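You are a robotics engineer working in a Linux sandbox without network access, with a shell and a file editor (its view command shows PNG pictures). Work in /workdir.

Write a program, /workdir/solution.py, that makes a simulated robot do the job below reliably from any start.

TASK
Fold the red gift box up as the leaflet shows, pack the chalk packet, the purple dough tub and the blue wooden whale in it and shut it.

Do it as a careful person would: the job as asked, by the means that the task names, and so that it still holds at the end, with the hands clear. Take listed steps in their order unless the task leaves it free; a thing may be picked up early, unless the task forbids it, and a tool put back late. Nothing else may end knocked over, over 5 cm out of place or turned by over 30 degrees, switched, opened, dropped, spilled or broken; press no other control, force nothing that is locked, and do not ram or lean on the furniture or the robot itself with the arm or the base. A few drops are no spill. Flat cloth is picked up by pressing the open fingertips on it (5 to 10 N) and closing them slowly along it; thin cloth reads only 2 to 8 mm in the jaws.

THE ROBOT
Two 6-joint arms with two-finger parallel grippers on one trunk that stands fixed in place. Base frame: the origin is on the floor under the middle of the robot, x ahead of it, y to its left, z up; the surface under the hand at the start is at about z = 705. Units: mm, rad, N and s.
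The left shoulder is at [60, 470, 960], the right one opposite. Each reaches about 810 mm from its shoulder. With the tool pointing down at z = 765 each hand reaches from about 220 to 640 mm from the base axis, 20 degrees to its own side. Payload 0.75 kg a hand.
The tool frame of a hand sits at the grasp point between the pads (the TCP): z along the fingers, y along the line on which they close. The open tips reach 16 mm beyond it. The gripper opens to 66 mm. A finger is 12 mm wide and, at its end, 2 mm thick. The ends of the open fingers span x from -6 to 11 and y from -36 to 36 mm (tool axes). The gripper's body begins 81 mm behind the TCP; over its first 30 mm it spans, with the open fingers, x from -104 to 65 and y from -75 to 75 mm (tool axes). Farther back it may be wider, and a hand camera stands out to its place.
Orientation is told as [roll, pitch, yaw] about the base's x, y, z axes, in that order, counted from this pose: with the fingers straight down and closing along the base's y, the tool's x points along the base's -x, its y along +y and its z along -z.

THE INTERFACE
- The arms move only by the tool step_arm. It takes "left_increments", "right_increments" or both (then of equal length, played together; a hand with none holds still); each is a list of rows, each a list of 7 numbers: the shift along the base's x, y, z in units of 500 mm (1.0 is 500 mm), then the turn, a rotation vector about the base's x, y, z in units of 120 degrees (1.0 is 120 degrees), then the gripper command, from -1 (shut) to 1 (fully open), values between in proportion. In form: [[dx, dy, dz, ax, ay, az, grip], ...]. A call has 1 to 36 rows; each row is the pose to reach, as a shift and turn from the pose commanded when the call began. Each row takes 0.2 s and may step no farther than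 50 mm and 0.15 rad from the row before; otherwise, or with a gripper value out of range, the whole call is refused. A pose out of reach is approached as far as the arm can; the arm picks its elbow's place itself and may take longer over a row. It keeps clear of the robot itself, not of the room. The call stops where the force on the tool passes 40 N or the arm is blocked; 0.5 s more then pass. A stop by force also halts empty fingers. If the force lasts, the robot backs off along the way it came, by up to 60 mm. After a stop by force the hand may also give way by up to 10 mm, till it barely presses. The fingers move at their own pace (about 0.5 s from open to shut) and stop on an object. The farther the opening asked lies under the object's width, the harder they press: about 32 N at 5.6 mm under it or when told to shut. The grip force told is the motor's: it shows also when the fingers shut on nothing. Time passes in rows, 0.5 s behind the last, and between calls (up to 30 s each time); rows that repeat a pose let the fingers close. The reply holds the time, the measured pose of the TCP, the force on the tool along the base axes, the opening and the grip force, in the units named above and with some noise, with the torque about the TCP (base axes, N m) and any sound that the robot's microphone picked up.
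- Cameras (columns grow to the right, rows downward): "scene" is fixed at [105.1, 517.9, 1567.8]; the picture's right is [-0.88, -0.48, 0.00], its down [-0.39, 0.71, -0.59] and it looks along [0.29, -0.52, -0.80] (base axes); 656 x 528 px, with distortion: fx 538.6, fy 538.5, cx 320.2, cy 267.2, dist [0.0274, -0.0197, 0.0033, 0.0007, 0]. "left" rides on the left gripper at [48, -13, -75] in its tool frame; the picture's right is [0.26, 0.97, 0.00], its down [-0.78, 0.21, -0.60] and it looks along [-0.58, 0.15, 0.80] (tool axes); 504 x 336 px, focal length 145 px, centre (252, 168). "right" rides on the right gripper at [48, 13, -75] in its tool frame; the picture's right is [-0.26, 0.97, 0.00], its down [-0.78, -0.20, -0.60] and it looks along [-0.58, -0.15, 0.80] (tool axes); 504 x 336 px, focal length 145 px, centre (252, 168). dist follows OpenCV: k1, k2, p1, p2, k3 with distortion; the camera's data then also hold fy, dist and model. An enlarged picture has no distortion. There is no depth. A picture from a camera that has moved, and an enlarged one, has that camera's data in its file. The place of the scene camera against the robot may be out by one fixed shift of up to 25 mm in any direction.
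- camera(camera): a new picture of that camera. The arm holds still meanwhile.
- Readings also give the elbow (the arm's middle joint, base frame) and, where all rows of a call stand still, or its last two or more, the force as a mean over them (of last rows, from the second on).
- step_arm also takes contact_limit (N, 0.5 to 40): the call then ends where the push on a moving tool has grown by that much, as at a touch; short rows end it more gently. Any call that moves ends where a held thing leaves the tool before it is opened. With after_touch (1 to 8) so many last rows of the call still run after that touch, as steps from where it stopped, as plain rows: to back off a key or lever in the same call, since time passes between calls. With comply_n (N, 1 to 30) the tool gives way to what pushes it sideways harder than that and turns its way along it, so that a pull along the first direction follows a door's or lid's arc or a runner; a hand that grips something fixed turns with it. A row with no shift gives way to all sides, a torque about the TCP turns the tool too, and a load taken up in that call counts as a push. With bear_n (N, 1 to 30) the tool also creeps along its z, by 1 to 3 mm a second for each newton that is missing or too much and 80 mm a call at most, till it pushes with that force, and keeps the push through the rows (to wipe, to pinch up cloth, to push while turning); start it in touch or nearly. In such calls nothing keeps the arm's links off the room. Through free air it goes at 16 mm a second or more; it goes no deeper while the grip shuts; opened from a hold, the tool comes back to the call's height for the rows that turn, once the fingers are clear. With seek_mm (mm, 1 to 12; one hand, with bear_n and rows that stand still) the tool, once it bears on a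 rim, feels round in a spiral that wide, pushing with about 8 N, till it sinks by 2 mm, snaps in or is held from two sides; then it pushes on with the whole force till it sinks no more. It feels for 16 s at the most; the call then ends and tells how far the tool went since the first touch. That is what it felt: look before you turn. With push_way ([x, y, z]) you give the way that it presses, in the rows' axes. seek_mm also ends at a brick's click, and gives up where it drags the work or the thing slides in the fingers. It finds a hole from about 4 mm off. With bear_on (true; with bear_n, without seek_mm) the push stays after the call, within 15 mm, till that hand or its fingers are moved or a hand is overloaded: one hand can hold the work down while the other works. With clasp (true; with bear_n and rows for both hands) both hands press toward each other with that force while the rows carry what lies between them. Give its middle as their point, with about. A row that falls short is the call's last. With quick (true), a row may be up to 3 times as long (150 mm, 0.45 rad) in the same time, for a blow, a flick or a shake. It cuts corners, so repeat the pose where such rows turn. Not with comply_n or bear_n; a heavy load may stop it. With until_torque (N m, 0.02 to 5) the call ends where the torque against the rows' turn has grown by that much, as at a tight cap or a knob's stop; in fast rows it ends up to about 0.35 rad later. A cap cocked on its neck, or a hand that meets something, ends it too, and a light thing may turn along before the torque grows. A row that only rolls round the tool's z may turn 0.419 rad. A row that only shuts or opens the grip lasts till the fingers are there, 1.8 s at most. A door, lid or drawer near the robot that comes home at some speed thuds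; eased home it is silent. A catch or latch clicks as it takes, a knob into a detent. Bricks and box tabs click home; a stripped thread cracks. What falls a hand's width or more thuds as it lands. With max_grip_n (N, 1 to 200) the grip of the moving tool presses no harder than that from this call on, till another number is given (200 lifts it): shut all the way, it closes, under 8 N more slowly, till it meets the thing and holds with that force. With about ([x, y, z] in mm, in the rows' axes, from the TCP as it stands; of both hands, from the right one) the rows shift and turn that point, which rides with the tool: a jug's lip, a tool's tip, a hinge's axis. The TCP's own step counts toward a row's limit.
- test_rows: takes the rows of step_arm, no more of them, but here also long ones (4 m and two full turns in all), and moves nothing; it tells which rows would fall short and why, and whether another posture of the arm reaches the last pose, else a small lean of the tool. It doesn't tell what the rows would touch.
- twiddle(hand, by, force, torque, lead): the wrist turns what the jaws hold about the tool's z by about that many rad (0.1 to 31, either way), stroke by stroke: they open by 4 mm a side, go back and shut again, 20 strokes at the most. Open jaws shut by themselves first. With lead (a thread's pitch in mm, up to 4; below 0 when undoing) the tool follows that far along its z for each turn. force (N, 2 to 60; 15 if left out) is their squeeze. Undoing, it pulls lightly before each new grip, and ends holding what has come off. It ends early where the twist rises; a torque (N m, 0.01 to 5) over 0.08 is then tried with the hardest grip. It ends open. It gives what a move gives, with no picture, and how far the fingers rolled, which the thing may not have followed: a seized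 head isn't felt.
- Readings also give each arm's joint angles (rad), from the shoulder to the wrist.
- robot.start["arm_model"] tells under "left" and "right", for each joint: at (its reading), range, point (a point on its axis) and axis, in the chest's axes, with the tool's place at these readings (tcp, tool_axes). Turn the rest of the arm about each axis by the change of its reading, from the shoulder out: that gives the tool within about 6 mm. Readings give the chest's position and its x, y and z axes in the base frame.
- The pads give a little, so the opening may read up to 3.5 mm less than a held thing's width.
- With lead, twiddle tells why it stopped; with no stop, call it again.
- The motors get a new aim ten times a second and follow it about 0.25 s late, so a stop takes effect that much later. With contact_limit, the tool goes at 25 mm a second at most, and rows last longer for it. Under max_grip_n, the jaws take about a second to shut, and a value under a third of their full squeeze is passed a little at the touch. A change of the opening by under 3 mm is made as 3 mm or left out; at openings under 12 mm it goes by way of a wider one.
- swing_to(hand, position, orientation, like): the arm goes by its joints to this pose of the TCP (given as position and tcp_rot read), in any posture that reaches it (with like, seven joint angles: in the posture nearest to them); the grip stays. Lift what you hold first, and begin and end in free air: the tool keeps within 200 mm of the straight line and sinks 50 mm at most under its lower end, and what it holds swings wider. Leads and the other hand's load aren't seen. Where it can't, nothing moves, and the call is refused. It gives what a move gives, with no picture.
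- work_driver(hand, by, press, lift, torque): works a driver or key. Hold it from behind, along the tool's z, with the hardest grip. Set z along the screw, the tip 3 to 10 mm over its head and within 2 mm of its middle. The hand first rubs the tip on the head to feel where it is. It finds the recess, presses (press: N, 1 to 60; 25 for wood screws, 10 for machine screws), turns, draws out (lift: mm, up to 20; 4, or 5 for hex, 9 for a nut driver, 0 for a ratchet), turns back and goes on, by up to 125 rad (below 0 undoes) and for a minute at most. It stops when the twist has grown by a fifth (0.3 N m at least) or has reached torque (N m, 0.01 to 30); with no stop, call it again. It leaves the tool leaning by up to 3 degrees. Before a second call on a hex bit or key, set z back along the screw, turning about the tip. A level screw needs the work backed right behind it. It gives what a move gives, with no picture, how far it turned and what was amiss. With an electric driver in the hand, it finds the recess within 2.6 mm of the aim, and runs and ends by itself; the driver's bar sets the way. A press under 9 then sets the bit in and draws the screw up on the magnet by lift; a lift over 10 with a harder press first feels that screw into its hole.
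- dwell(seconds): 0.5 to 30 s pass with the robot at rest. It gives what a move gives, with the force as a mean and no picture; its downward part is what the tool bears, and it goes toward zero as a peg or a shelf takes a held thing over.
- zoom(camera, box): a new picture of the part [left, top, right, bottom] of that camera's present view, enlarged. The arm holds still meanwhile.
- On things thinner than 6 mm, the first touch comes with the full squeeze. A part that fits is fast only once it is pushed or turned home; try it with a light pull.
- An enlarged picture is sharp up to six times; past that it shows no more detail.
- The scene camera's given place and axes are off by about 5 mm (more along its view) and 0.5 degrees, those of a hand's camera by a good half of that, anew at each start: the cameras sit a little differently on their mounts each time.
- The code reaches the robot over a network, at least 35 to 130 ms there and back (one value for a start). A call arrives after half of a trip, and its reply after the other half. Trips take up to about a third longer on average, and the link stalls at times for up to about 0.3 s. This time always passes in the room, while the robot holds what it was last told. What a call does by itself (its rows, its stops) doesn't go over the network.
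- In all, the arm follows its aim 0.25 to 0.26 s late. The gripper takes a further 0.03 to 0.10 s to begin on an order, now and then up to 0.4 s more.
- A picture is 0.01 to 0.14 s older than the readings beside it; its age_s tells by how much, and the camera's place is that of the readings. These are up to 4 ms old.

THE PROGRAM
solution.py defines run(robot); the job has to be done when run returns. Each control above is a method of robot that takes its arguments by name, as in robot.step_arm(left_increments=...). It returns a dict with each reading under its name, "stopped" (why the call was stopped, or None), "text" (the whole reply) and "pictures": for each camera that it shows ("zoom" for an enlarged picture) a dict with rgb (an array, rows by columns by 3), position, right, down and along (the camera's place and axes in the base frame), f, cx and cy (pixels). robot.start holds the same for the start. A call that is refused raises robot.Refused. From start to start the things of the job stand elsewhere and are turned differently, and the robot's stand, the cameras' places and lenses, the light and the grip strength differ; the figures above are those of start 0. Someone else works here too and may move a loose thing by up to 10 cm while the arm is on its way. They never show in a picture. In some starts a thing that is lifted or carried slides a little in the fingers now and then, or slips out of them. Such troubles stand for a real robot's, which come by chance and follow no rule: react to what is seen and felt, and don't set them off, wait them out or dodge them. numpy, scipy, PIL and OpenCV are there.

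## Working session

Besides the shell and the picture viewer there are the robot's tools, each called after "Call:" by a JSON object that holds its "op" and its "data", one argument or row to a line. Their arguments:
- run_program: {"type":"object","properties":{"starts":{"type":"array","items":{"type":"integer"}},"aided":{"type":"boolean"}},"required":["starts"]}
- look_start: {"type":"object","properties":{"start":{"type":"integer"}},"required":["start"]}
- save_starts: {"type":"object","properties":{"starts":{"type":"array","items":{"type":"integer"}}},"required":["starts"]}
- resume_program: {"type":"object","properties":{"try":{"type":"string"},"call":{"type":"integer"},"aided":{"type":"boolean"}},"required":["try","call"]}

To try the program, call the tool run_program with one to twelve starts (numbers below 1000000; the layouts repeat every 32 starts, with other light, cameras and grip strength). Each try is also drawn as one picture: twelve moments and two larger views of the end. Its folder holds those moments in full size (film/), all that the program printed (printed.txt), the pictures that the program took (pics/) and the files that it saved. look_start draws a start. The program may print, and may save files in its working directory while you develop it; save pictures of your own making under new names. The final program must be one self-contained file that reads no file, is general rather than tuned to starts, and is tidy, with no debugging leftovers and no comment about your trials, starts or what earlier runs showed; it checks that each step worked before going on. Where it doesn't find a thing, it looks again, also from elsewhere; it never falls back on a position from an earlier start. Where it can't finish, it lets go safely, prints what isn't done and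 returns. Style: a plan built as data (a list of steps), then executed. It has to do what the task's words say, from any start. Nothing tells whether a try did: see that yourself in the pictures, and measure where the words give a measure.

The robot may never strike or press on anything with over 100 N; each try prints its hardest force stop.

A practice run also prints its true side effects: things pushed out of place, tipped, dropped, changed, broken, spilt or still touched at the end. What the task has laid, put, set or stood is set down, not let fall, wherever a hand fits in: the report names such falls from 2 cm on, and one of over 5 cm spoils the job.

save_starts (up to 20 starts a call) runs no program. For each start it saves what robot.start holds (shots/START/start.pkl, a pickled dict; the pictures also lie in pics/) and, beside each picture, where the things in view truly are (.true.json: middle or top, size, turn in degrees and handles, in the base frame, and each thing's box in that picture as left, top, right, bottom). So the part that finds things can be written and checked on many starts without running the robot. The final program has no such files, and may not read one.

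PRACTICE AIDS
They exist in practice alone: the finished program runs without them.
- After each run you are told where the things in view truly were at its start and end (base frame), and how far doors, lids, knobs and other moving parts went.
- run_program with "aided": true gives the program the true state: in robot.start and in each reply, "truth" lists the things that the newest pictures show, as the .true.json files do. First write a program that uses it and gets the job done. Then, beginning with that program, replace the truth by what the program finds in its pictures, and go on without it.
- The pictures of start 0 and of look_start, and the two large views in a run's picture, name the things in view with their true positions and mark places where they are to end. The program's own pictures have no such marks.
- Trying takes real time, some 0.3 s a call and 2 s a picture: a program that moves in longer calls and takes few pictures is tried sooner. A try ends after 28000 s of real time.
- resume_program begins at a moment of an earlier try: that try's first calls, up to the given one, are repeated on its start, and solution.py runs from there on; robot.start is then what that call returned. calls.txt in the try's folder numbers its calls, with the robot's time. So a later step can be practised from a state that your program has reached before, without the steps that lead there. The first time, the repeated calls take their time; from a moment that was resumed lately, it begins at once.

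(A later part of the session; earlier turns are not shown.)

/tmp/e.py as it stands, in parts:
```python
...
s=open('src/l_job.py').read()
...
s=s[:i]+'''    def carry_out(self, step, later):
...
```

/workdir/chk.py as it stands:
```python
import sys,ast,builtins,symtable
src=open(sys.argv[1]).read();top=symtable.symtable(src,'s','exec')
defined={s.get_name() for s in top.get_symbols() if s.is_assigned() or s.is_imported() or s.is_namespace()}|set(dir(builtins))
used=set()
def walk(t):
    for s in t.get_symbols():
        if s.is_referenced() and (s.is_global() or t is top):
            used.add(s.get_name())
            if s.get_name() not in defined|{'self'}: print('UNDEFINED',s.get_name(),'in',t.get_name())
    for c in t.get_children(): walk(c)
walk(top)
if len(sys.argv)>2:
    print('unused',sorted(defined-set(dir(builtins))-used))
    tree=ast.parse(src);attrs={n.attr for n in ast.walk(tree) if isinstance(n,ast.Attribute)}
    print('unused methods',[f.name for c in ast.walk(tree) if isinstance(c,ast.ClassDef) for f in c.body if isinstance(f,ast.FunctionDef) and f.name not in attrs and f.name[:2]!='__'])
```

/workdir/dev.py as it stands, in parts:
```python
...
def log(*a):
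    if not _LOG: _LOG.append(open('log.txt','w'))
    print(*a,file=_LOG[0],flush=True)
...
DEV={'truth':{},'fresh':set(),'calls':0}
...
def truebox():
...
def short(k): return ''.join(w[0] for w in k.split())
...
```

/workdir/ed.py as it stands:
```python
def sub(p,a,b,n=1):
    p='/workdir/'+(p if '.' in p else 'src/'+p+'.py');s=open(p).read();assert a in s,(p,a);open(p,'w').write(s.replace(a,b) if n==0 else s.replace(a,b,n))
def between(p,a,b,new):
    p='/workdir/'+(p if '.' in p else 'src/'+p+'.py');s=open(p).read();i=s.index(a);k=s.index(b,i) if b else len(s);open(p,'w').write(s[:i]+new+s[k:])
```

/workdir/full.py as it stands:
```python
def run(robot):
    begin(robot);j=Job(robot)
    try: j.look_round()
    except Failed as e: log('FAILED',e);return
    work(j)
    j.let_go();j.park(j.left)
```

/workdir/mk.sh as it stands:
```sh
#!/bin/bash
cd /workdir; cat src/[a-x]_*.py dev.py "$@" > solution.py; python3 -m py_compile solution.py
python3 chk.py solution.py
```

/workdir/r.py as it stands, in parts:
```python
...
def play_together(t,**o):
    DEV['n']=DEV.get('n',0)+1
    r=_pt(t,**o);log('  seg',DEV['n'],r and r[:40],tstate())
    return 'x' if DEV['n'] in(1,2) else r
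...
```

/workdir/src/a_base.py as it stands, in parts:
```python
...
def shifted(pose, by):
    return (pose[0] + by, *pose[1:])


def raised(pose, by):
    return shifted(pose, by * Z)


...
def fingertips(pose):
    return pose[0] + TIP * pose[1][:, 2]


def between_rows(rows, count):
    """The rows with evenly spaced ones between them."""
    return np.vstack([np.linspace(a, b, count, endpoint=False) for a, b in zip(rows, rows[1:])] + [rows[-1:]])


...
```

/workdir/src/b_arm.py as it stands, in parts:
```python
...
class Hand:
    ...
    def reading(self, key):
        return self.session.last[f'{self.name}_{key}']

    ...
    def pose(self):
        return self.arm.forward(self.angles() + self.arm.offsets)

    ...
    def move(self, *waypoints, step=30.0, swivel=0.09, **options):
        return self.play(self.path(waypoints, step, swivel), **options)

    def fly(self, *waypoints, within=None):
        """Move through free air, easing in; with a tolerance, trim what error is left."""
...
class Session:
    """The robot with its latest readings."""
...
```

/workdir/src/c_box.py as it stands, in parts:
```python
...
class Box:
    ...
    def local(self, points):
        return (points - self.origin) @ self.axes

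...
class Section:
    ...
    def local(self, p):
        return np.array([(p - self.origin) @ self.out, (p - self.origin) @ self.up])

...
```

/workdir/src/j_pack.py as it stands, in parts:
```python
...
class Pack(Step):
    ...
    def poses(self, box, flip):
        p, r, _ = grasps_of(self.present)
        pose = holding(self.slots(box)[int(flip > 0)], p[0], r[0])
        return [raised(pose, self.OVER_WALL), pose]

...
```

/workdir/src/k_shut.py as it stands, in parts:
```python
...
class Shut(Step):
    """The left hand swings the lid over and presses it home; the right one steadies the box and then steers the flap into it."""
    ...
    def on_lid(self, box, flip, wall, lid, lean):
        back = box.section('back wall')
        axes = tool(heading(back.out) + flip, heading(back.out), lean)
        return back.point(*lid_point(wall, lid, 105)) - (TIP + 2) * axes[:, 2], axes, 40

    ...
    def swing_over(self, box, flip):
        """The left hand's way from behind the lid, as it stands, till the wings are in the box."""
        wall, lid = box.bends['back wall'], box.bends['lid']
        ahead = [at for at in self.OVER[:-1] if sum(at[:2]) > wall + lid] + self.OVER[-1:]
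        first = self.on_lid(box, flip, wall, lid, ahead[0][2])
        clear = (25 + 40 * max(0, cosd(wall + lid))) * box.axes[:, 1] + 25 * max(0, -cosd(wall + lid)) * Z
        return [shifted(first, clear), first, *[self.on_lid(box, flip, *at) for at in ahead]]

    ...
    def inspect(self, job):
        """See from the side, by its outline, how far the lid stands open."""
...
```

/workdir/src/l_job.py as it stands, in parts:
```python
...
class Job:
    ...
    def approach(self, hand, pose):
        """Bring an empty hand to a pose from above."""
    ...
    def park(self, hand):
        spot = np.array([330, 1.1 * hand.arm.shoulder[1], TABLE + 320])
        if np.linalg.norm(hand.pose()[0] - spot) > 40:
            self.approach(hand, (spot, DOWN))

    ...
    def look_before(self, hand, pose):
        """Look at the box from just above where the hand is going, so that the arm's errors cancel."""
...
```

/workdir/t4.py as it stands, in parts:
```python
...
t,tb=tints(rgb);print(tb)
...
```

View /workdir/o.png

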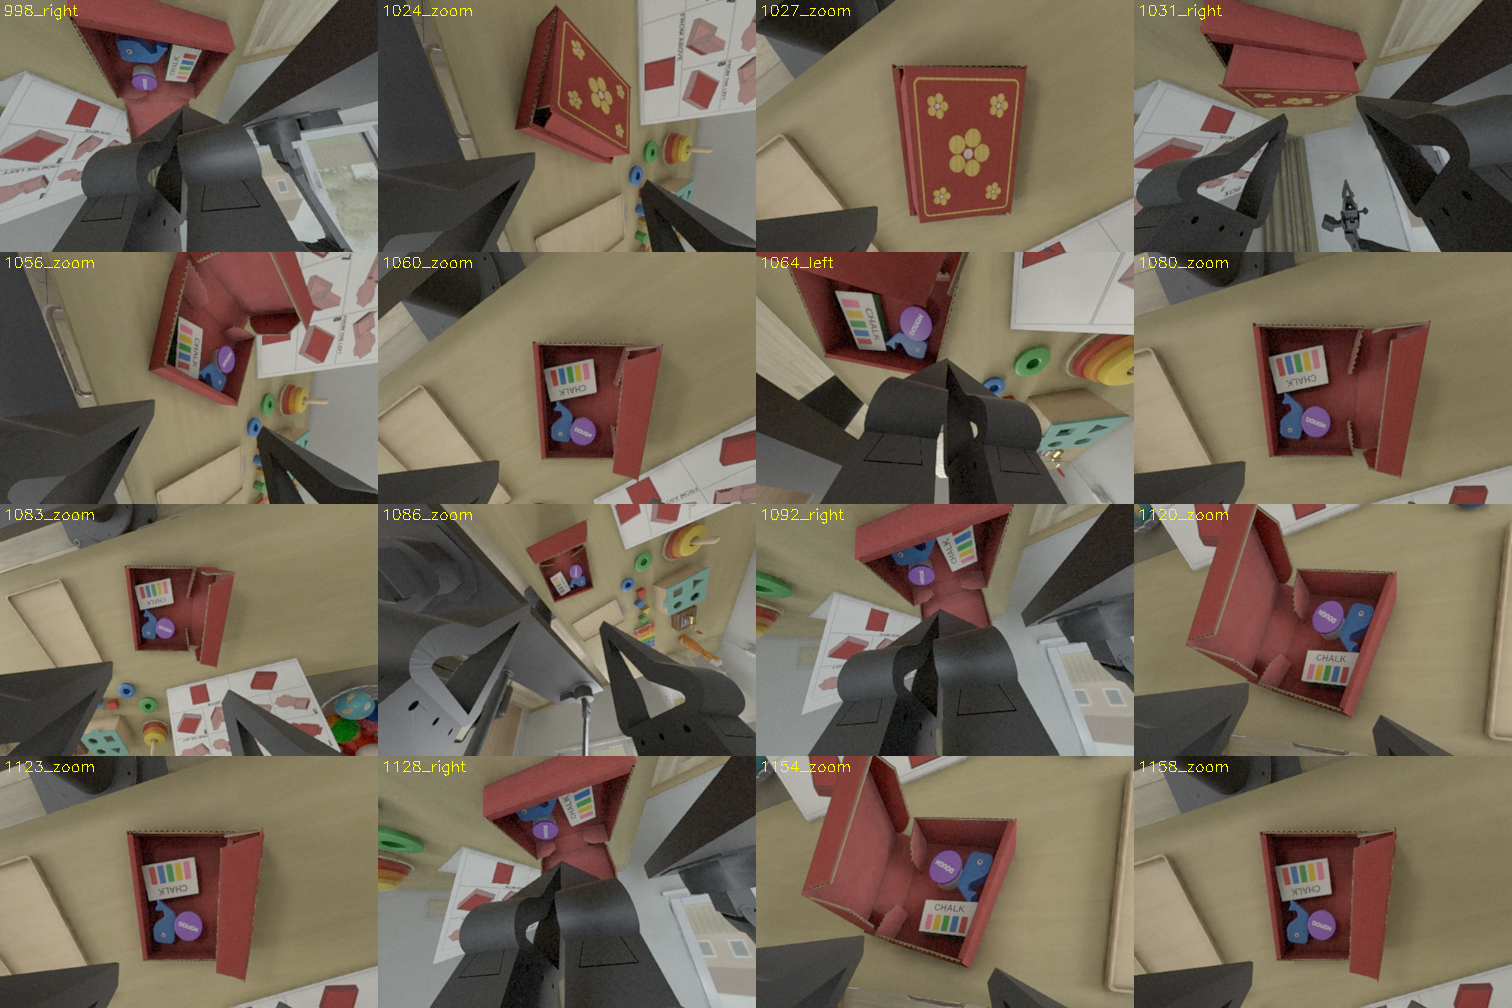

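View /workdir/o2.png

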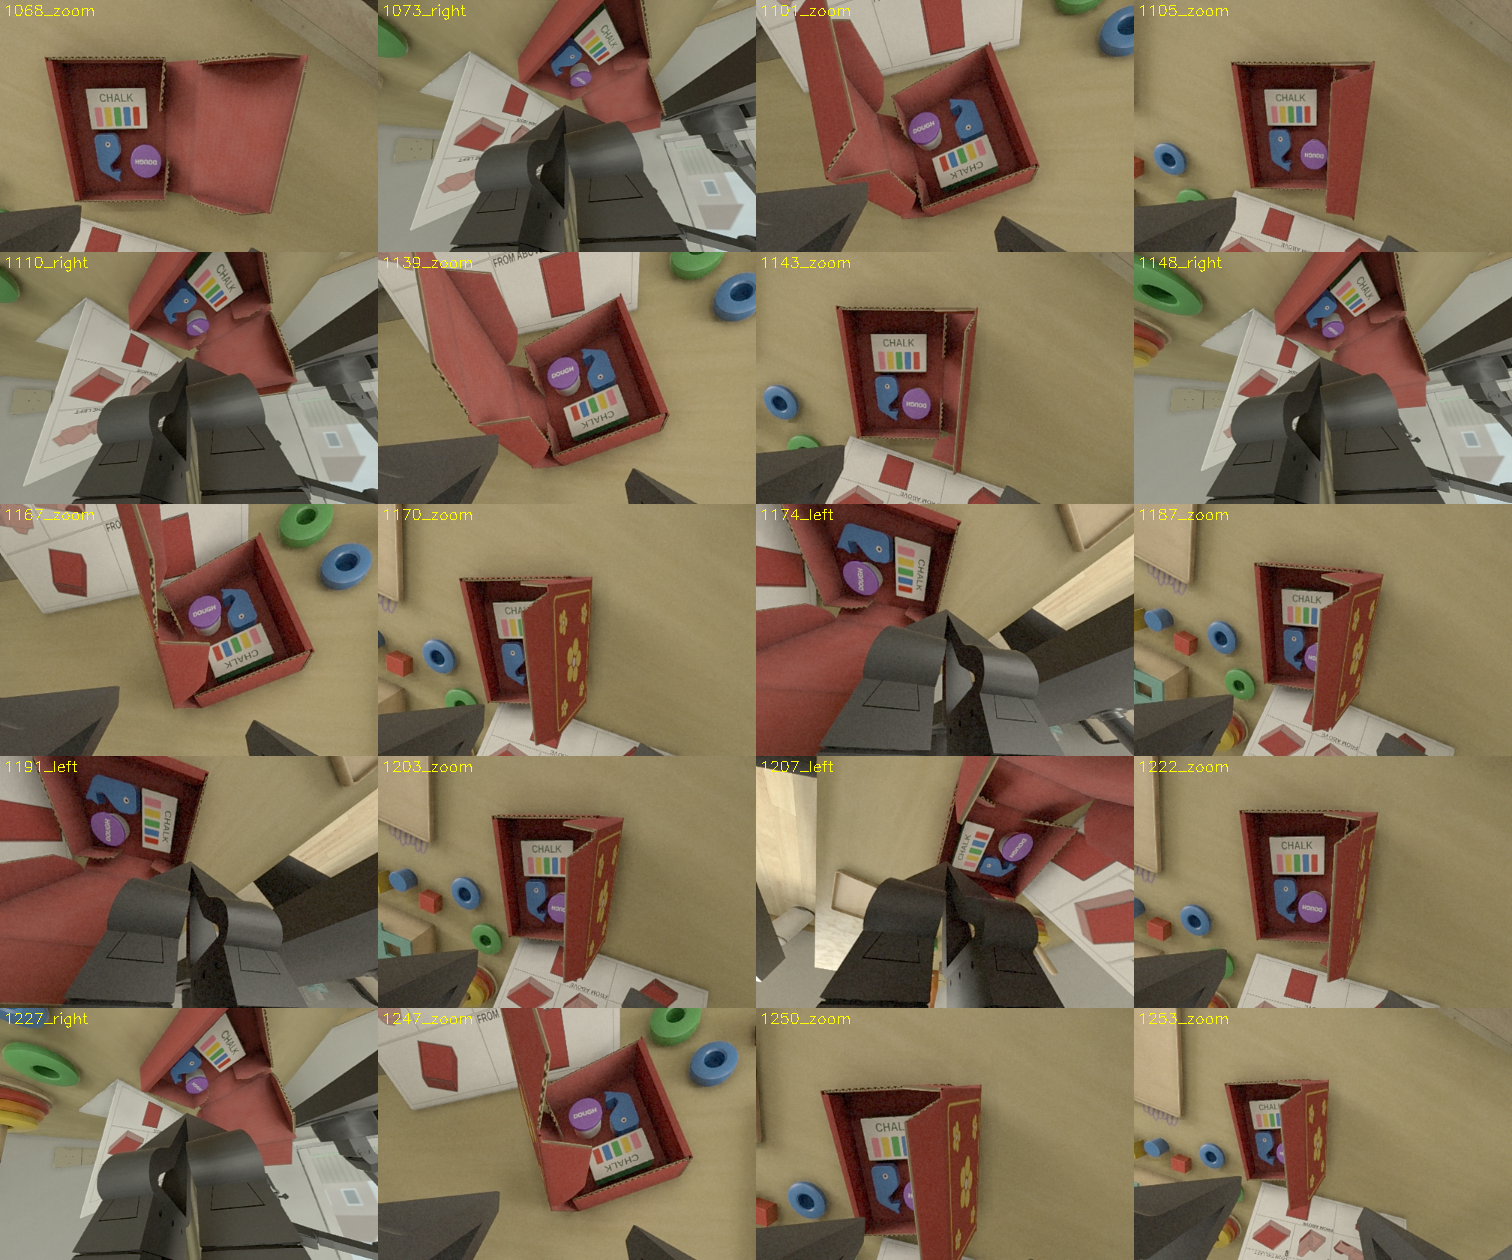

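```bash
cd /workdir; sed -n '933,955p' runs/161_start343/calls.txt | awk '{printf "%s %.1f %s; ",$1,$2-p,substr($4,1,2);p=$2}'; echo; echo; grep -n "camera" runs/161_start346/calls.txt | tail -7 | tr '\n' ' '; echo; sed -n '1008,1085p' runs/161_start346/calls.txt | awk '{printf "%s %.1f %s; ",$1,$2-p,substr($4,1,2);p=$2}'; echo; for s in 322 325 328 330 333 334 338 340 347 350; do echo -n "$s: "; tail -45 runs/161_start$s/calls.txt | awk '{d=$2-p;p=$2} /camera/{o="";next} {o=o sprintf("%.1f%s ",d,$4=="step_arm"?"":substr($4,1,2))} END{print substr(o,1,95)}'; done; python3 - <<'E'
import cv2,numpy as np
a=[((cv2.imread('/workdir/runs/161_start346/pics/%s.png'%n)/255.)**.6*255).astype('u1') for n in('1068_zoom','1101_zoom','1105_zoom')]
cv2.imwrite('/workdir/o.png',np.hstack([cv2.resize(x,(504,336)) for x in a]))
E
```

```text
933 2064.1 sw; 934 1.6 st; 935 1.1 dw; 936 0.1 ca; 937 2.2 st; 938 1.0 st; 939 1.0 st; 940 1.0 st; 941 2.3 sw; 942 1.8 st; 943 7.9 st; 944 5.2 st; 945 3.6 st; 946 2.5 st; 947 2.2 st; 948 1.8 st; 949 2.1 st; 950 1.8 st; 951 3.6 st; 952 3.4 st; 953 1.2 st; 954 1.2 st; 955 2.1 sw; 

1008:1008 2239.7 s camera 1043:1043 2403.0 s camera 1080:1080 2564.6 s camera 1106:1106 2622.7 s camera 1122:1122 2646.2 s camera 1138:1138 2669.0 s camera 1158:1158 2696.0 s camera 
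1008 2239.7 ca; 1009 2.2 st; 1010 2.3 sw; 1011 1.8 st; 1012 7.9 st; 1013 5.4 st; 1014 3.7 st; 1015 2.3 st; 1016 2.4 st; 1017 2.4 st; 1018 2.4 st; 1019 1.8 st; 1020 2.1 st; 1021 3.4 st; 1022 2.4 st; 1023 30.6 dw; 1024 30.7 dw; 1025 30.6 dw; 1026 3.4 st; 1027 1.3 st; 1028 1.3 st; 1029 2.0 sw; 1030 0.8 st; 1031 1.3 st; 1032 3.8 sw; 1033 1.1 dw; 1034 0.1 zo; 1035 2.1 st; 1036 2.8 sw; 1037 1.2 dw; 1038 0.1 zo; 1039 2.6 sw; 1040 2.0 sw; 1041 1.7 st; 1042 1.1 dw; 1043 0.2 ca; 1044 2.2 st; 1045 1.0 st; 1046 1.1 st; 1047 2.5 sw; 1048 1.6 st; 1049 7.1 st; 1050 3.6 st; 1051 2.2 st; 1052 1.9 st; 1053 1.8 st; 1054 1.9 st; 1055 2.9 st; 1056 2.5 st; 1057 3.4 st; 1058 3.5 st; 1059 30.6 dw; 1060 30.7 dw; 1061 30.6 dw; 1062 3.5 st; 1063 1.2 st; 1064 1.2 st; 1065 2.0 sw; 1066 1.2 st; 1067 1.3 st; 1068 3.9 sw; 1069 1.3 st; 1070 1.1 dw; 1071 0.1 zo; 1072 2.1 st; 1073 2.9 sw; 1074 1.2 dw; 1075 0.1 zo; 1076 2.6 sw; 1077 2.0 sw; 1078 1.6 st; 1079 1.1 dw; 1080 0.1 ca; 1081 2.2 st; 1082 1.1 st; 1083 2.4 sw; 1084 1.9 st; 1085 7.6 st; 
322: 2.1 2.0sw 1.8 7.8 5.0 3.7 2.1 1.8 1.8 1.8 1.8 2.1 3.4 3.6 30.6dw 30.6dw 30.6dw 3.4 1.7 1.5 2.2s
325: 2.1 2.3sw 1.8 7.8 4.9 3.8 2.8 2.0 1.8 2.4 1.9 2.1 3.4 3.4 30.6dw 30.6dw 30.6dw 3.4 1.3 1.2 2.0s
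328: 2.2 1.9sw 1.8 7.9 4.8 3.8 2.3 1.9 1.8 1.8 1.8 2.3 3.5 3.9 30.6dw 30.6dw 30.6dw 3.4 1.2 1.6 2.3s
330: 2.2 1.0 2.5sw 1.8 7.9 5.1 3.7 2.2 1.9 1.8 1.8 1.9 2.4 3.4 4.1 30.6dw 30.6dw 30.6dw 3.5 1.2 1.6 
333: 2.1 1.0 2.1sw 1.9 7.8 4.4 3.8 2.2 1.8 1.8 2.0 1.9 2.1 3.4 3.4 30.6dw 30.6dw 30.6dw 3.4 1.3 1.2 
334: 2.1 1.0 0.9 2.0sw 1.8 7.8 4.3 3.6 3.5 1.8 1.7 1.8 1.8 2.4 3.4 3.3 30.6dw 30.5dw 30.6dw 3.4 1.1 
338: 2.2 1.1 1.0 1.1 1.0 1.8sw 1.9 7.9 5.0 3.9 2.2 1.9 1.9 1.8 2.9 2.2 3.4 3.7 30.6dw 30.6dw 30.6dw 
340: 2.1 1.0 1.9sw 1.8 7.9 4.8 3.9 2.6 2.1 1.8 2.3 2.2 1.9 3.3 3.4 30.6dw 30.5dw 30.6dw 3.4 1.2 1.1 
347: 2.1 1.0 1.7sw 1.8 7.8 4.7 3.8 2.6 2.1 1.8 2.0 2.0 2.5 3.5 4.0 30.5dw 30.6dw 30.5dw 3.4 1.5 1.6 
350: 2.2 1.0 2.0sw 1.9 7.9 4.5 3.8 2.4 2.0 1.9 1.9 1.8 2.1 3.4 3.5 30.6dw 30.6dw 30.7dw 3.4 1.3 1.7 
```

```bash
cd /workdir; cat > t.py <<'E'
from ed import *
between('k_shut','''    def perform(self, job, variant):''','''    def inspect''','''    def steer_in(self, job, flip, slant):
        """Swing the lid over and steer the flap behind the front wall. False if something was in the way."""
        left, right = job.left, job.right
        behind, over = partial(self.on_lid, job.box, flip), self.swing_over(job.box, flip)
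        job.park(left)
        job.look_before(right, self.in_front(job.box, slant, *self.STEADY[-1]))
        in_front = partial(self.in_front, job.box, slant)
        right.fly(*[in_front(*at) for at in self.STEADY], within=1.5)
        job.approach(left, over[0])
        left.move(*over[1:], (None,), step=5)
        right.move(*[in_front(*at) for at in self.RISE], step=8)
        stops = 0       # a single one may come from the joints' friction
        for rows in np.array_split(between_rows(self.STEER, 6) - (0, 0, 0, 3 * self.misses, 0), 6):
            stops += stops < 2 and bool(play_together({left: [behind(*row[:3]) for row in rows],
                                                       right: [in_front(*row[3:]) for row in rows]}, contact_limit=16))
        right.move(in_front(20, 85), in_front(28, 150), step=8)
        self.misses += 1
        return stops < 2

    def press_home(self, job, poses):
        """Creases that are held lose some of their spring, so the lid is held only if it has gone home."""
        job.left.move(*poses, (None,), (None,), step=2, contact_limit=12)
        if job.left.pose()[0][2] < poses[-1][0][2] + 8:
            for _ in range(3):
                job.session.call('dwell', seconds=30)

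    def perform(self, job, variant):
        left, home = job.left, [self.on_lid(job.box, variant[0], *at) for at in self.HOME]
        ajar = job.box.bends['back wall'] + job.box.bends['lid'] > 162      # with the flap in the box
        if ajar:
            job.approach(left, raised(home[0], 45))
        if ajar or self.steer_in(job, *variant):
            self.press_home(job, home)
        left.move(raised(shifted(left.goal, 20 * job.box.axes[:, 1]), 110), step=8)
        job.park(job.right)
        self.inspect(job)

''')
E
python3 t.py; cat > x_shut.py <<'E'
_sp0=Shut.perform
def _sp(s,j,v):
    base=Session.call
    def call(ss,name,**kw):
        r=base(ss,name,**kw)
        if name=='step_arm' and 'box' in DEV['truth'] and fingertips(j.left.pose())[2]<880:
            T=DEV['truth'];tb=truebox();o=[]
            for h in(j.left,j.right):
                if h.name+'_increments' in kw: o.append('%s%s F%s'%(h.name[0],tb.local(fingertips(h.pose())).round().astype(int),np.round(h.reading('ft_force')).astype(int)))
            st=r['stopped'] and 'STOP '+re.sub(r'stopped in |the force.*|the push.*','',r['stopped'])[:30]
            log('   sh',DEV['calls'],*o,' '.join('%s=%.0f'%(short(k),T[k]['now']) for k in('back wall','lid','lid flap','left lid wing','right lid wing','left side','right side','left back ear','right back ear') if k in T),'@%d,%d y%d t%d'%(*T['box']['centre'][:2],T['box']['yaw'],T['box']['tilt']),st or '')
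            if st: base(ss,'camera',camera='scene')
        return r
    Session.call=call
    try: _sp0(s,j,v)
    finally: Session.call=base
Shut.perform=_sp
E
./mk.sh x_shut.py full.py
```

```text
(no output)
```

Call:
{"op": "run_program", "data": {
  "starts": [343,346,375,378,330,338],
  "aided": true
}}

```text
start 343: the program ran to its end; ended at 2296 s after 1007 calls; force stops 0; side effects: none; picture: runs/162_start343/film.png
truly, at the start (base frame, mm): red gift box middle [340.0, 249.0, 706.0], turned 6.0 degrees; chalk packet middle [470.0, -84.0, 720.0], turned -84.0 degrees; red gift box inside top [340.0, 250.0, 708.0], turned 6.0 degrees; purple dough tub middle [384.0, -95.0, 725.0], turned -89.0 degrees; blue wooden whale middle [301.0, -81.0, 720.0], turned -97.0 degrees; red gift box right side middle [456.0, 260.0, 706.0], turned to 0.0 degrees (shut 90.0, open 0.0); red gift box right back ear middle [446.0, 361.0, 706.0], turned to 0.0 degrees (shut 90.0, open 0.0); tray of presents middle [384.0, -85.0, 712.0], turned -89.0 degrees; red gift box right front ear middle [466.0, 158.0, 706.0], turned to -0.0 degrees (shut 90.0, open 0.0); red gift box back wall middle [330.0, 350.0, 706.0], turned to -0.0 degrees (shut 90.0, open 0.0); gift box leaflet middle [694.0, 384.0, 838.0], turned -86.0 degrees; red gift box right lid wing middle [426.0, 460.0, 706.0], turned to 0.0 degrees (shut 90.0, open 0.0); red gift box front wall middle [350.0, 147.0, 706.0], turned to -0.0 degrees (shut 90.0, open 0.0); red gift box wall top middle [353.0, 118.0, 706.0], turned to -0.0 degrees (shut 90.0, open 0.0); red gift box lid middle [320.0, 447.0, 706.0], turned to 0.0 degrees (shut 90.0, open 0.0); red gift box inner wall middle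 [355.0, 90.0, 706.0], turned to -0.0 degrees (shut 90.0, open 0.0)
truly, at the end (base frame, mm): red gift box middle [424.0, 194.0, 706.0], turned -27.0 degrees; chalk packet middle [390.0, 207.0, 718.0], turned 64.0 degrees; red gift box inside top [425.0, 196.0, 708.0], turned -27.0 degrees; sponge middle [535.0, -585.0, 721.0]; glockenspiel mallet middle [512.0, -370.0, 713.0], turned -90.0 degrees; red gift box left back ear middle [401.0, 288.0, 732.0], turned to 90.2 degrees (shut 90.0, open 0.0); red gift box left lid wing middle [348.0, 237.0, 735.0], turned to 90.1 degrees (shut 90.0, open 0.0); red gift box back wall middle [459.0, 264.0, 732.0], turned to 87.9 degrees (shut 90.0, open 0.0); red gift box left side middle [342.0, 235.0, 732.0], turned to 90.5 degrees (shut 90.0, open 0.0); dial middle [535.0, -760.0, 753.0], turned to 0.0 degrees (shut 0.0, open 355.0); red gift box lid middle [427.0, 200.0, 754.0], turned to 94.7 degrees (shut 90.0, open 0.0); toy glockenspiel middle [600.0, -370.0, 718.0], turned -90.0 degrees; kitchen timer middle [535.0, -760.0, 722.0], turned -100.0 degrees; gift box leaflet middle [694.0, 384.0, 838.0], turned -86.0 degrees; red gift box right back ear middle [513.0, 232.0, 732.0], turned to 89.5 degrees (shut 90.0, open 0.0)
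truly, parts that move: red gift box right side turns from 90 (shut) to 0 (open) degrees: 0 at the start, 0 to 144.8 on the way, 89.7 at the end; red gift box right back ear turns from 90 (shut) to 0 (open) degrees: 0 at the start, -24 to 144.3 on the way, 89.5 at the end; red gift box right front ear turns from 90 (shut) to 0 (open) degrees: -0 at the start, -24.1 to 130.4 on the way, 89.6 at the end; red gift box back wall turns from 90 (shut) to 0 (open) degrees: -0 at the start, -0.5 to 90.5 on the way, 87.9 at the end; red gift box right lid wing turns from 90 (shut) to 0 (open) degrees: 0 at the start, 0 to 161.9 on the way, 96.7 at the end; red gift box front wall turns from 90 (shut) to 0 (open) degrees: -0 at the start, -0.6 to 90.5 on the way, 89.4 at the end; red gift box wall top turns from 90 (shut) to 0 (open) degrees: -0 at the start, -0 to 101.1 on the way, 90.9 at the end; red gift box lid turns from 90 (shut) to 0 (open) degrees: 0 at the start, -0.3 to 94.7 on the way, 94.7 at the end

start 346: the program ran to its end; ended at 2533 s after 1089 calls; force stops 0; side effects: none; picture: runs/162_start346/film.png
truly, at the start (base frame, mm): red gift box middle [367.0, 186.0, 706.0], turned 141.0 degrees; chalk packet middle [476.0, -220.0, 720.0], turned -85.0 degrees; red gift box inside top [366.0, 185.0, 708.0], turned 141.0 degrees; purple dough tub middle [390.0, -230.0, 725.0], turned -90.0 degrees; blue wooden whale middle [307.0, -215.0, 720.0], turned -98.0 degrees; tray of presents middle [390.0, -220.0, 712.0], turned -90.0 degrees; red gift box left lid wing middle [322.0, -38.0, 706.0], turned to 0.0 degrees (shut 90.0, open 0.0); red gift box back wall middle [302.0, 107.0, 706.0], turned to -0.0 degrees (shut 90.0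, open 0.0); red gift box left back ear middle [393.0, 33.0, 706.0], turned to 0.0 degrees (shut 90.0, open 0.0); blue cylinder block middle [608.0, -193.0, 724.0], turned -73.0 degrees; red gift box lid middle [241.0, 31.0, 706.0], turned to -0.0 degrees (shut 90.0, open 0.0); red gift box left side middle [458.0, 112.0, 706.0], turned to -0.0 degrees (shut 90.0, open 0.0); red gift box lid flap middle [183.0, -40.0, 706.0], turned to 0.0 degrees (shut 90.0, open 0.0); blue stacking ring middle [585.0, -70.0, 714.0], turned -90.0 degrees; green hexagon block middle [608.0, -299.0, 724.0], turned -39.0 degrees; yellow triangle block middle [635.0, -243.0, 724.0], turned -56.0 degrees
truly, at the end (base frame, mm): red gift box middle [393.0, 124.0, 706.0], turned -17.0 degrees; red gift box inside top [394.0, 125.0, 708.0], turned -17.0 degrees; glockenspiel mallet middle [512.0, -470.0, 713.0], turned -90.0 degrees; sponge middle [535.0, -685.0, 721.0]; toy glockenspiel middle [600.0, -470.0, 718.0], turned -90.0 degrees; red gift box left back ear middle [354.0, 212.0, 732.0], turned to 89.5 degrees (shut 90.0, open 0.0); tray of presents middle [390.0, -220.0, 712.0], turned -90.0 degrees; red gift box back wall middle [415.0, 198.0, 732.0], turned to 87.9 degrees (shut 90.0, open 0.0)
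truly, parts that move: red gift box left lid wing turns from 90 (shut) to 0 (open) degrees: 0 at the start, 0 to 161 on the way, 95.9 at the end; red gift box back wall turns from 90 (shut) to 0 (open) degrees: -0 at the start, -0.5 to 90.5 on the way, 87.9 at the end; red gift box left back ear turns from 90 (shut) to 0 (open) degrees: 0 at the start, -13.8 to 144.4 on the way, 89.5 at the end; red gift box lid turns from 90 (shut) to 0 (open) degrees: -0 at the start, -0.3 to 94.6 on the way, 94.6 at the end; red gift box left side turns from 90 (shut) to 0 (open) degrees: -0 at the start, -0 to 142.6 on the way, 89.7 at the end; red gift box lid flap turns from 90 (shut) to 0 (open) degrees: 0 at the start, 0 to 125.9 on the way, 85.2 at the end; red gift box right back ear turns from 90 (shut) to 0 (open) degrees: 0 at the start, -27.8 to 150.3 on the way, 90 at the end; red gift box right lid wing turns from 90 (shut) to 0 (open) degrees: 0 at the start, 0 to 156.8 on the way, 93.6 at the end
Trying again to pack the blue wooden whale, since the blue wooden whale is not where it was.

start 375: the program ran to its end; ended at 2540 s after 1106 calls; force stops 1, the hardest at 40 N; side effects: none; picture: runs/162_start375/film.png
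truly, at the start (base frame, mm): red gift box middle [340.0, 249.0, 706.0], turned 6.0 degrees; chalk packet middle [470.0, -84.0, 720.0], turned -84.0 degrees; red gift box inside top [340.0, 250.0, 708.0], turned 6.0 degrees; purple dough tub middle [384.0, -95.0, 725.0], turned -89.0 degrees; blue wooden whale middle [301.0, -81.0, 720.0], turned -97.0 degrees; red gift box right back ear middle [446.0, 361.0, 706.0], turned to 0.0 degrees (shut 90.0, open 0.0); red gift box right side middle [456.0, 260.0, 706.0], turned to 0.0 degrees (shut 90.0, open 0.0); tray of presents middle [384.0, -85.0, 712.0], turned -89.0 degrees; red gift box back wall middle [330.0, 350.0, 706.0], turned to -0.0 degrees (shut 90.0, open 0.0); red gift box right lid wing middle [426.0, 460.0, 706.0], turned to 0.0 degrees (shut 90.0, open 0.0); red gift box inner wall middle [355.0, 90.0, 706.0], turned to -0.0 degrees (shut 90.0, open 0.0); red gift box right front ear middle [466.0, 158.0, 706.0], turned to -0.0 degrees (shut 90.0, open 0.0); gift box leaflet middle [694.0, 384.0, 838.0], turned -86.0 degrees; red gift box wall top middle [353.0, 118.0, 706.0], turned to -0.0 degrees (shut 90.0, open 0.0); red gift box lid middle [320.0, 447.0, 706.0], turned to 0.0 degrees (shut 90.0, open 0.0); red gift box left front ear middle [233.0, 135.0, 706.0], turned to -0.0 degrees (shut 90.0, open 0.0)
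truly, at the end (base frame, mm): red gift box middle [416.0, 179.0, 706.0], turned -23.0 degrees; chalk packet middle [381.0, 190.0, 718.0], turned -113.0 degrees; red gift box inside top [417.0, 181.0, 708.0], turned -23.0 degrees; sponge middle [535.0, -585.0, 721.0]; glockenspiel mallet middle [512.0, -370.0, 713.0], turned -90.0 degrees; red gift box left back ear middle [387.0, 271.0, 732.0], turned to 89.8 degrees (shut 90.0, open 0.0); red gift box back wall middle [446.0, 251.0, 732.0], turned to 87.6 degrees (shut 90.0, open 0.0); red gift box left lid wing middle [339.0, 217.0, 736.0], turned to 93.3 degrees (shut 90.0, open 0.0); dial middle [535.0, -760.0, 753.0], turned to 0.0 degrees (shut 0.0, open 355.0); red gift box left side middle [332.0, 215.0, 732.0], turned to 90.7 degrees (shut 90.0, open 0.0); toy glockenspiel middle [600.0, -370.0, 718.0], turned -90.0 degrees; red gift box lid middle [419.0, 186.0, 756.0], turned to 93.6 degrees (shut 90.0, open 0.0); kitchen timer middle [535.0, -760.0, 722.0], turned -100.0 degrees; gift box leaflet middle [694.0, 384.0, 838.0], turned -86.0 degrees; red gift box right back ear middle [503.0, 222.0, 732.0], turned to 89.4 degrees (shut 90.0, open 0.0)
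truly, parts that move: red gift box right back ear turns from 90 (shut) to 0 (open) degrees: 0 at the start, -22.8 to 150.7 on the way, 89.4 at the end; red gift box right side turns from 90 (shut) to 0 (open) degrees: 0 at the start, 0 to 145.9 on the way, 89.6 at the end; red gift box back wall turns from 90 (shut) to 0 (open) degrees: -0 at the start, -0.8 to 90.5 on the way, 87.6 at the end; red gift box right lid wing turns from 90 (shut) to 0 (open) degrees: 0 at the start, 0 to 159.7 on the way, 95.4 at the end; red gift box inner wall turns from 90 (shut) to 0 (open) degrees: -0 at the start, -0 to 109.3 on the way, 88.5 at the end; red gift box right front ear turns from 90 (shut) to 0 (open) degrees: -0 at the start, -22.5 to 137 on the way, 89.6 at the end; red gift box wall top turns from 90 (shut) to 0 (open) degrees: -0 at the start, -0.1 to 103.3 on the way, 90.7 at the end; red gift box lid turns from 90 (shut) to 0 (open) degrees: 0 at the start, -0.3 to 93.6 on the way, 93.6 at the end

start 378: the program ran to its end; ended at 2453 s after 1227 calls; force stops 2, the hardest at 40 N; side effects: none; picture: runs/162_start378/film.png
truly, at the start (base frame, mm): red gift box middle [367.0, 186.0, 706.0], turned 141.0 degrees; chalk packet middle [476.0, -220.0, 720.0], turned -85.0 degrees; red gift box inside top [366.0, 185.0, 708.0], turned 141.0 degrees; purple dough tub middle [390.0, -230.0, 725.0], turned -90.0 degrees; blue wooden whale middle [307.0, -215.0, 720.0], turned -98.0 degrees; red gift box back wall middle [302.0, 107.0, 706.0], turned to -0.0 degrees (shut 90.0, open 0.0); tray of presents middle [390.0, -220.0, 712.0], turned -90.0 degrees; red gift box left back ear middle [393.0, 33.0, 706.0], turned to 0.0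 degrees (shut 90.0, open 0.0); red gift box lid middle [241.0, 32.0, 706.0], turned to -0.0 degrees (shut 90.0, open 0.0); red gift box left side middle [458.0, 112.0, 706.0], turned to -0.0 degrees (shut 90.0, open 0.0); red gift box right back ear middle [212.0, 181.0, 706.0], turned to 0.0 degrees (shut 90.0, open 0.0); red gift box left lid wing middle [322.0, -38.0, 706.0], turned to 0.0 degrees (shut 90.0, open 0.0); red gift box right side middle [276.0, 260.0, 706.0], turned to 0.0 degrees (shut 90.0, open 0.0); red gift box right lid wing middle [157.0, 96.0, 706.0], turned to 0.0 degrees (shut 90.0, open 0.0); red gift box front wall middle [431.0, 266.0, 706.0], turned to -0.0 degrees (shut 90.0, open 0.0); green hexagon block middle [608.0, -299.0, 724.0], turned -39.0 degrees
truly, at the end (base frame, mm): red gift box middle [500.0, 92.0, 706.0], turned 19.0 degrees; chalk packet middle [473.0, 76.0, 718.0], turned -70.0 degrees; blue wooden whale middle [543.0, 75.0, 718.0], turned 21.0 degrees; glockenspiel mallet middle [512.0, -470.0, 713.0], turned -90.0 degrees; sponge middle [535.0, -685.0, 721.0]; toy glockenspiel middle [600.0, -470.0, 718.0], turned -90.0 degrees; red gift box lid flap middle [480.0, 151.0, 899.0], turned to 43.9 degrees (shut 90.0, open 0.0); red gift box lid middle [469.0, 180.0, 817.0], turned to 49.9 degrees (shut 90.0, open 0.0); tray of presents middle [390.0, -220.0, 712.0], turned -90.0 degrees; red gift box left lid wing middle [394.0, 133.0, 816.0], turned to 90.6 degrees (shut 90.0, open 0.0)
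truly, parts that move: red gift box back wall turns from 90 (shut) to 0 (open) degrees: -0 at the start, -0.2 to 90.5 on the way, 51.6 at the end; red gift box left back ear turns from 90 (shut) to 0 (open) degrees: 0 at the start, -61.2 to 147.6 on the way, 88.4 at the end; red gift box lid turns from 90 (shut) to 0 (open) degrees: -0 at the start, -0.3 to 86.8 on the way, 49.9 at the end; red gift box left side turns from 90 (shut) to 0 (open) degrees: -0 at the start, -0 to 157 on the way, 91.5 at the end; red gift box right back ear turns from 90 (shut) to 0 (open) degrees: 0 at the start, -30.6 to 159.1 on the way, 95.2 at the end; red gift box left lid wing turns from 90 (shut) to 0 (open) degrees: 0 at the start, 0 to 158.9 on the way, 90.6 at the end; red gift box right side turns from 90 (shut) to 0 (open) degrees: 0 at the start, 0 to 148.8 on the way, 91.5 at the end; red gift box right lid wing turns from 90 (shut) to 0 (open) degrees: 0 at the start, 0 to 157.8 on the way, 91.5 at the end
Trying again to pack the chalk packet, since the chalk packet is not where it was.

start 330: the program ran to its end; ended at 749 s after 365 calls; force stops 0; side effects: none; picture: runs/162_start330/film.png
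truly, at the start (base frame, mm): red gift box middle [314.0, 355.0, 706.0], turned -158.0 degrees; chalk packet middle [242.0, -60.0, 720.0], turned 103.0 degrees; red gift box inside top [315.0, 353.0, 708.0], turned -158.0 degrees; purple dough tub middle [326.0, -38.0, 725.0], turned 98.0 degrees; blue wooden whale middle [411.0, -42.0, 720.0], turned 90.0 degrees; red gift box left side middle [422.0, 399.0, 706.0], turned to 0.0 degrees (shut 90.0, open 0.0); red gift box left front ear middle [384.0, 494.0, 706.0], turned to -0.0 degrees (shut 90.0, open 0.0); red gift box front wall middle [275.0, 450.0, 706.0], turned to -0.0 degrees (shut 90.0, open 0.0); red gift box wall top middle [264.0, 476.0, 706.0], turned to -0.0 degrees (shut 90.0, open 0.0); gift box leaflet middle [616.0, 423.0, 838.0], turned -81.0 degrees; red gift box inner wall middle [254.0, 503.0, 706.0], turned to 0.0 degrees (shut 90.0, open 0.0); tray of presents middle [327.0, -48.0, 712.0], turned 98.0 degrees; red gift box left back ear middle [461.0, 305.0, 706.0], turned to 0.0 degrees (shut 90.0, open 0.0); red gift box back wall middle [352.0, 260.0, 706.0], turned to -0.0 degrees (shut 90.0, open 0.0); red gift box right lid wing middle [292.0, 127.0, 706.0], turned to 0.0 degrees (shut 90.0, open 0.0); red gift box right side middle [205.0, 311.0, 706.0], turned to 0.0 degrees (shut 90.0, open 0.0)
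truly, at the end (base frame, mm): red gift box middle [317.0, 490.0, 707.0], turned -170.0 degrees; chalk packet middle [242.0, -60.0, 720.0], turned 103.0 degrees; red gift box inside top [317.0, 488.0, 708.0], turned -170.0 degrees; purple dough tub middle [326.0, -38.0, 725.0], turned 98.0 degrees; blue wooden whale middle [411.0, -42.0, 720.0], turned 90.0 degrees; red gift box left front ear middle [375.0, 584.0, 740.0], turned to 71.6 degrees (shut 90.0, open 0.0); red gift box right front ear middle [233.0, 557.0, 739.0], turned to 76.3 degrees (shut 90.0, open 0.0); red gift box left side middle [415.0, 508.0, 731.0], turned to 70.9 degrees (shut 90.0, open 0.0); red gift box left back ear middle [404.0, 423.0, 740.0], turned to 73.2 degrees (shut 90.0, open 0.0); red gift box right side middle [220.0, 473.0, 731.0], turned to 74.3 degrees (shut 90.0, open 0.0); red gift box front wall middle [299.0, 591.0, 707.0], turned to 0.1 degrees (shut 90.0, open 0.0); red gift box wall top middle [294.0, 619.0, 707.0], turned to 0.0 degrees (shut 90.0, open 0.0); red gift box right back ear middle [232.0, 372.0, 729.0], turned to -13.5 degrees (shut 90.0, open 0.0); red gift box back wall middle [335.0, 389.0, 707.0], turned to -0.1 degrees (shut 90.0, open 0.0); red gift box inner wall middle [289.0, 647.0, 707.0], turned to 0.0 degrees (shut 90.0, open 0.0); sponge middle [485.0, -535.0, 721.0]
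truly, parts that move: red gift box left side turns from 90 (shut) to 0 (open) degrees: 0 at the start, 0 to 146.6 on the way, 70.9 at the end; red gift box left front ear turns from 90 (shut) to 0 (open) degrees: -0 at the start, -27.9 to 132 on the way, 71.6 at the end; red gift box front wall turns from 90 (shut) to 0 (open) degrees: -0 at the start, -0 to 0.3 on the way, 0.1 at the end; red gift box wall top turns from 90 (shut) to 0 (open) degrees: -0 at the start, -0 to 0.1 on the way, 0 at the end; red gift box inner wall turns from 90 (shut) to 0 (open) degrees: 0 at the start, 0 to 0.1 on the way, 0 at the end; red gift box left back ear turns from 90 (shut) to 0 (open) degrees: 0 at the start, -27.9 to 133.3 on the way, 73.2 at the end; red gift box back wall turns from 90 (shut) to 0 (open) degrees: -0 at the start, -0.4 to 0.2 on the way, -0.1 at the end; red gift box right lid wing turns from 90 (shut) to 0 (open) degrees: 0 at the start, 0 to 0.5 on the way, 0.4 at the end
Trying again to fold the right back ear, since there is no place where the hands can do it.
Trying again to fold the right back ear, since there is no place where the hands can do it.
Trying again to fold the right back ear, since there is no place where the hands can do it.
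Trying again to fold the right back ear, since there is no place where the hands can do it.
Trying again to fold the right back ear, since there is no place where the hands can do it.

start 338: the program ran to its end; ended at 2468 s after 1143 calls; force stops 3, the hardest at 40 N; side effects: none; picture: runs/162_start338/film.png
truly, at the start (base frame, mm): red gift box middle [308.0, 161.0, 706.0], turned -148.0 degrees; chalk packet middle [402.0, -308.0, 720.0], turned -103.0 degrees; red gift box inside top [309.0, 159.0, 708.0], turned -148.0 degrees; purple dough tub middle [317.0, -291.0, 725.0], turned -108.0 degrees; blue wooden whale middle [242.0, -250.0, 720.0], turned -116.0 degrees; red gift box back wall middle [361.0, 74.0, 706.0], turned to -0.0 degrees (shut 90.0, open 0.0); red gift box left back ear middle [461.0, 136.0, 706.0], turned to 0.0 degrees (shut 90.0, open 0.0); red gift box left side middle [408.0, 222.0, 706.0], turned to 0.0 degrees (shut 90.0, open 0.0); red gift box lid middle [412.0, -9.0, 706.0], turned to 0.0 degrees (shut 90.0, open 0.0); red gift box left lid wing middle [505.0, 44.0, 706.0], turned to 0.0 degrees (shut 90.0, open 0.0); blue cylinder block middle [558.0, -243.0, 724.0], turned -73.0 degrees; green hexagon block middle [558.0, -349.0, 724.0], turned -39.0 degrees; yellow triangle block middle [585.0, -293.0, 724.0], turned -56.0 degrees; red gift box right back ear middle [261.0, 13.0, 706.0], turned to 0.0 degrees (shut 90.0, open 0.0); tray of presents middle [320.0, -281.0, 712.0], turned -108.0 degrees; red gift box right side middle [208.0, 100.0, 706.0], turned to 0.0 degrees (shut 90.0, open 0.0)
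truly, at the end (base frame, mm): red gift box middle [408.0, 101.0, 706.0], turned 0.0 degrees; red gift box inside top [408.0, 102.0, 708.0], turned 0.0 degrees; glockenspiel mallet middle [462.0, -520.0, 713.0], turned -90.0 degrees; toy glockenspiel middle [550.0, -520.0, 718.0], turned -90.0 degrees; tray of presents middle [320.0, -281.0, 712.0], turned -108.0 degrees; sponge middle [485.0, -735.0, 721.0]; green hexagon block middle [558.0, -349.0, 724.0], turned -39.0 degrees; yellow triangle block middle [585.0, -293.0, 724.0], turned -56.0 degrees; red gift box left back ear middle [345.0, 174.0, 732.0], turned to 89.5 degrees (shut 90.0, open 0.0); red gift box back wall middle [408.0, 178.0, 732.0], turned to 88.1 degrees (shut 90.0, open 0.0)
truly, parts that move: red gift box back wall turns from 90 (shut) to 0 (open) degrees: -0 at the start, -0.9 to 90.6 on the way, 88.1 at the end; red gift box left back ear turns from 90 (shut) to 0 (open) degrees: 0 at the start, -28.3 to 152.3 on the way, 89.5 at the end; red gift box left side turns from 90 (shut) to 0 (open) degrees: 0 at the start, 0 to 148.2 on the way, 89.7 at the end; red gift box lid turns from 90 (shut) to 0 (open) degrees: 0 at the start, -0.3 to 94.5 on the way, 94.5 at the end; red gift box left lid wing turns from 90 (shut) to 0 (open) degrees: 0 at the start, 0 to 161.7 on the way, 96.5 at the end; red gift box right back ear turns from 90 (shut) to 0 (open) degrees: 0 at the start, -55.4 to 163 on the way, 89.6 at the end; red gift box right side turns from 90 (shut) to 0 (open) degrees: 0 at the start, 0 to 155.2 on the way, 89.7 at the end; red gift box right lid wing turns from 90 (shut) to 0 (open) degrees: 0 at the start, 0 to 153.3 on the way, 91.3 at the end
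```

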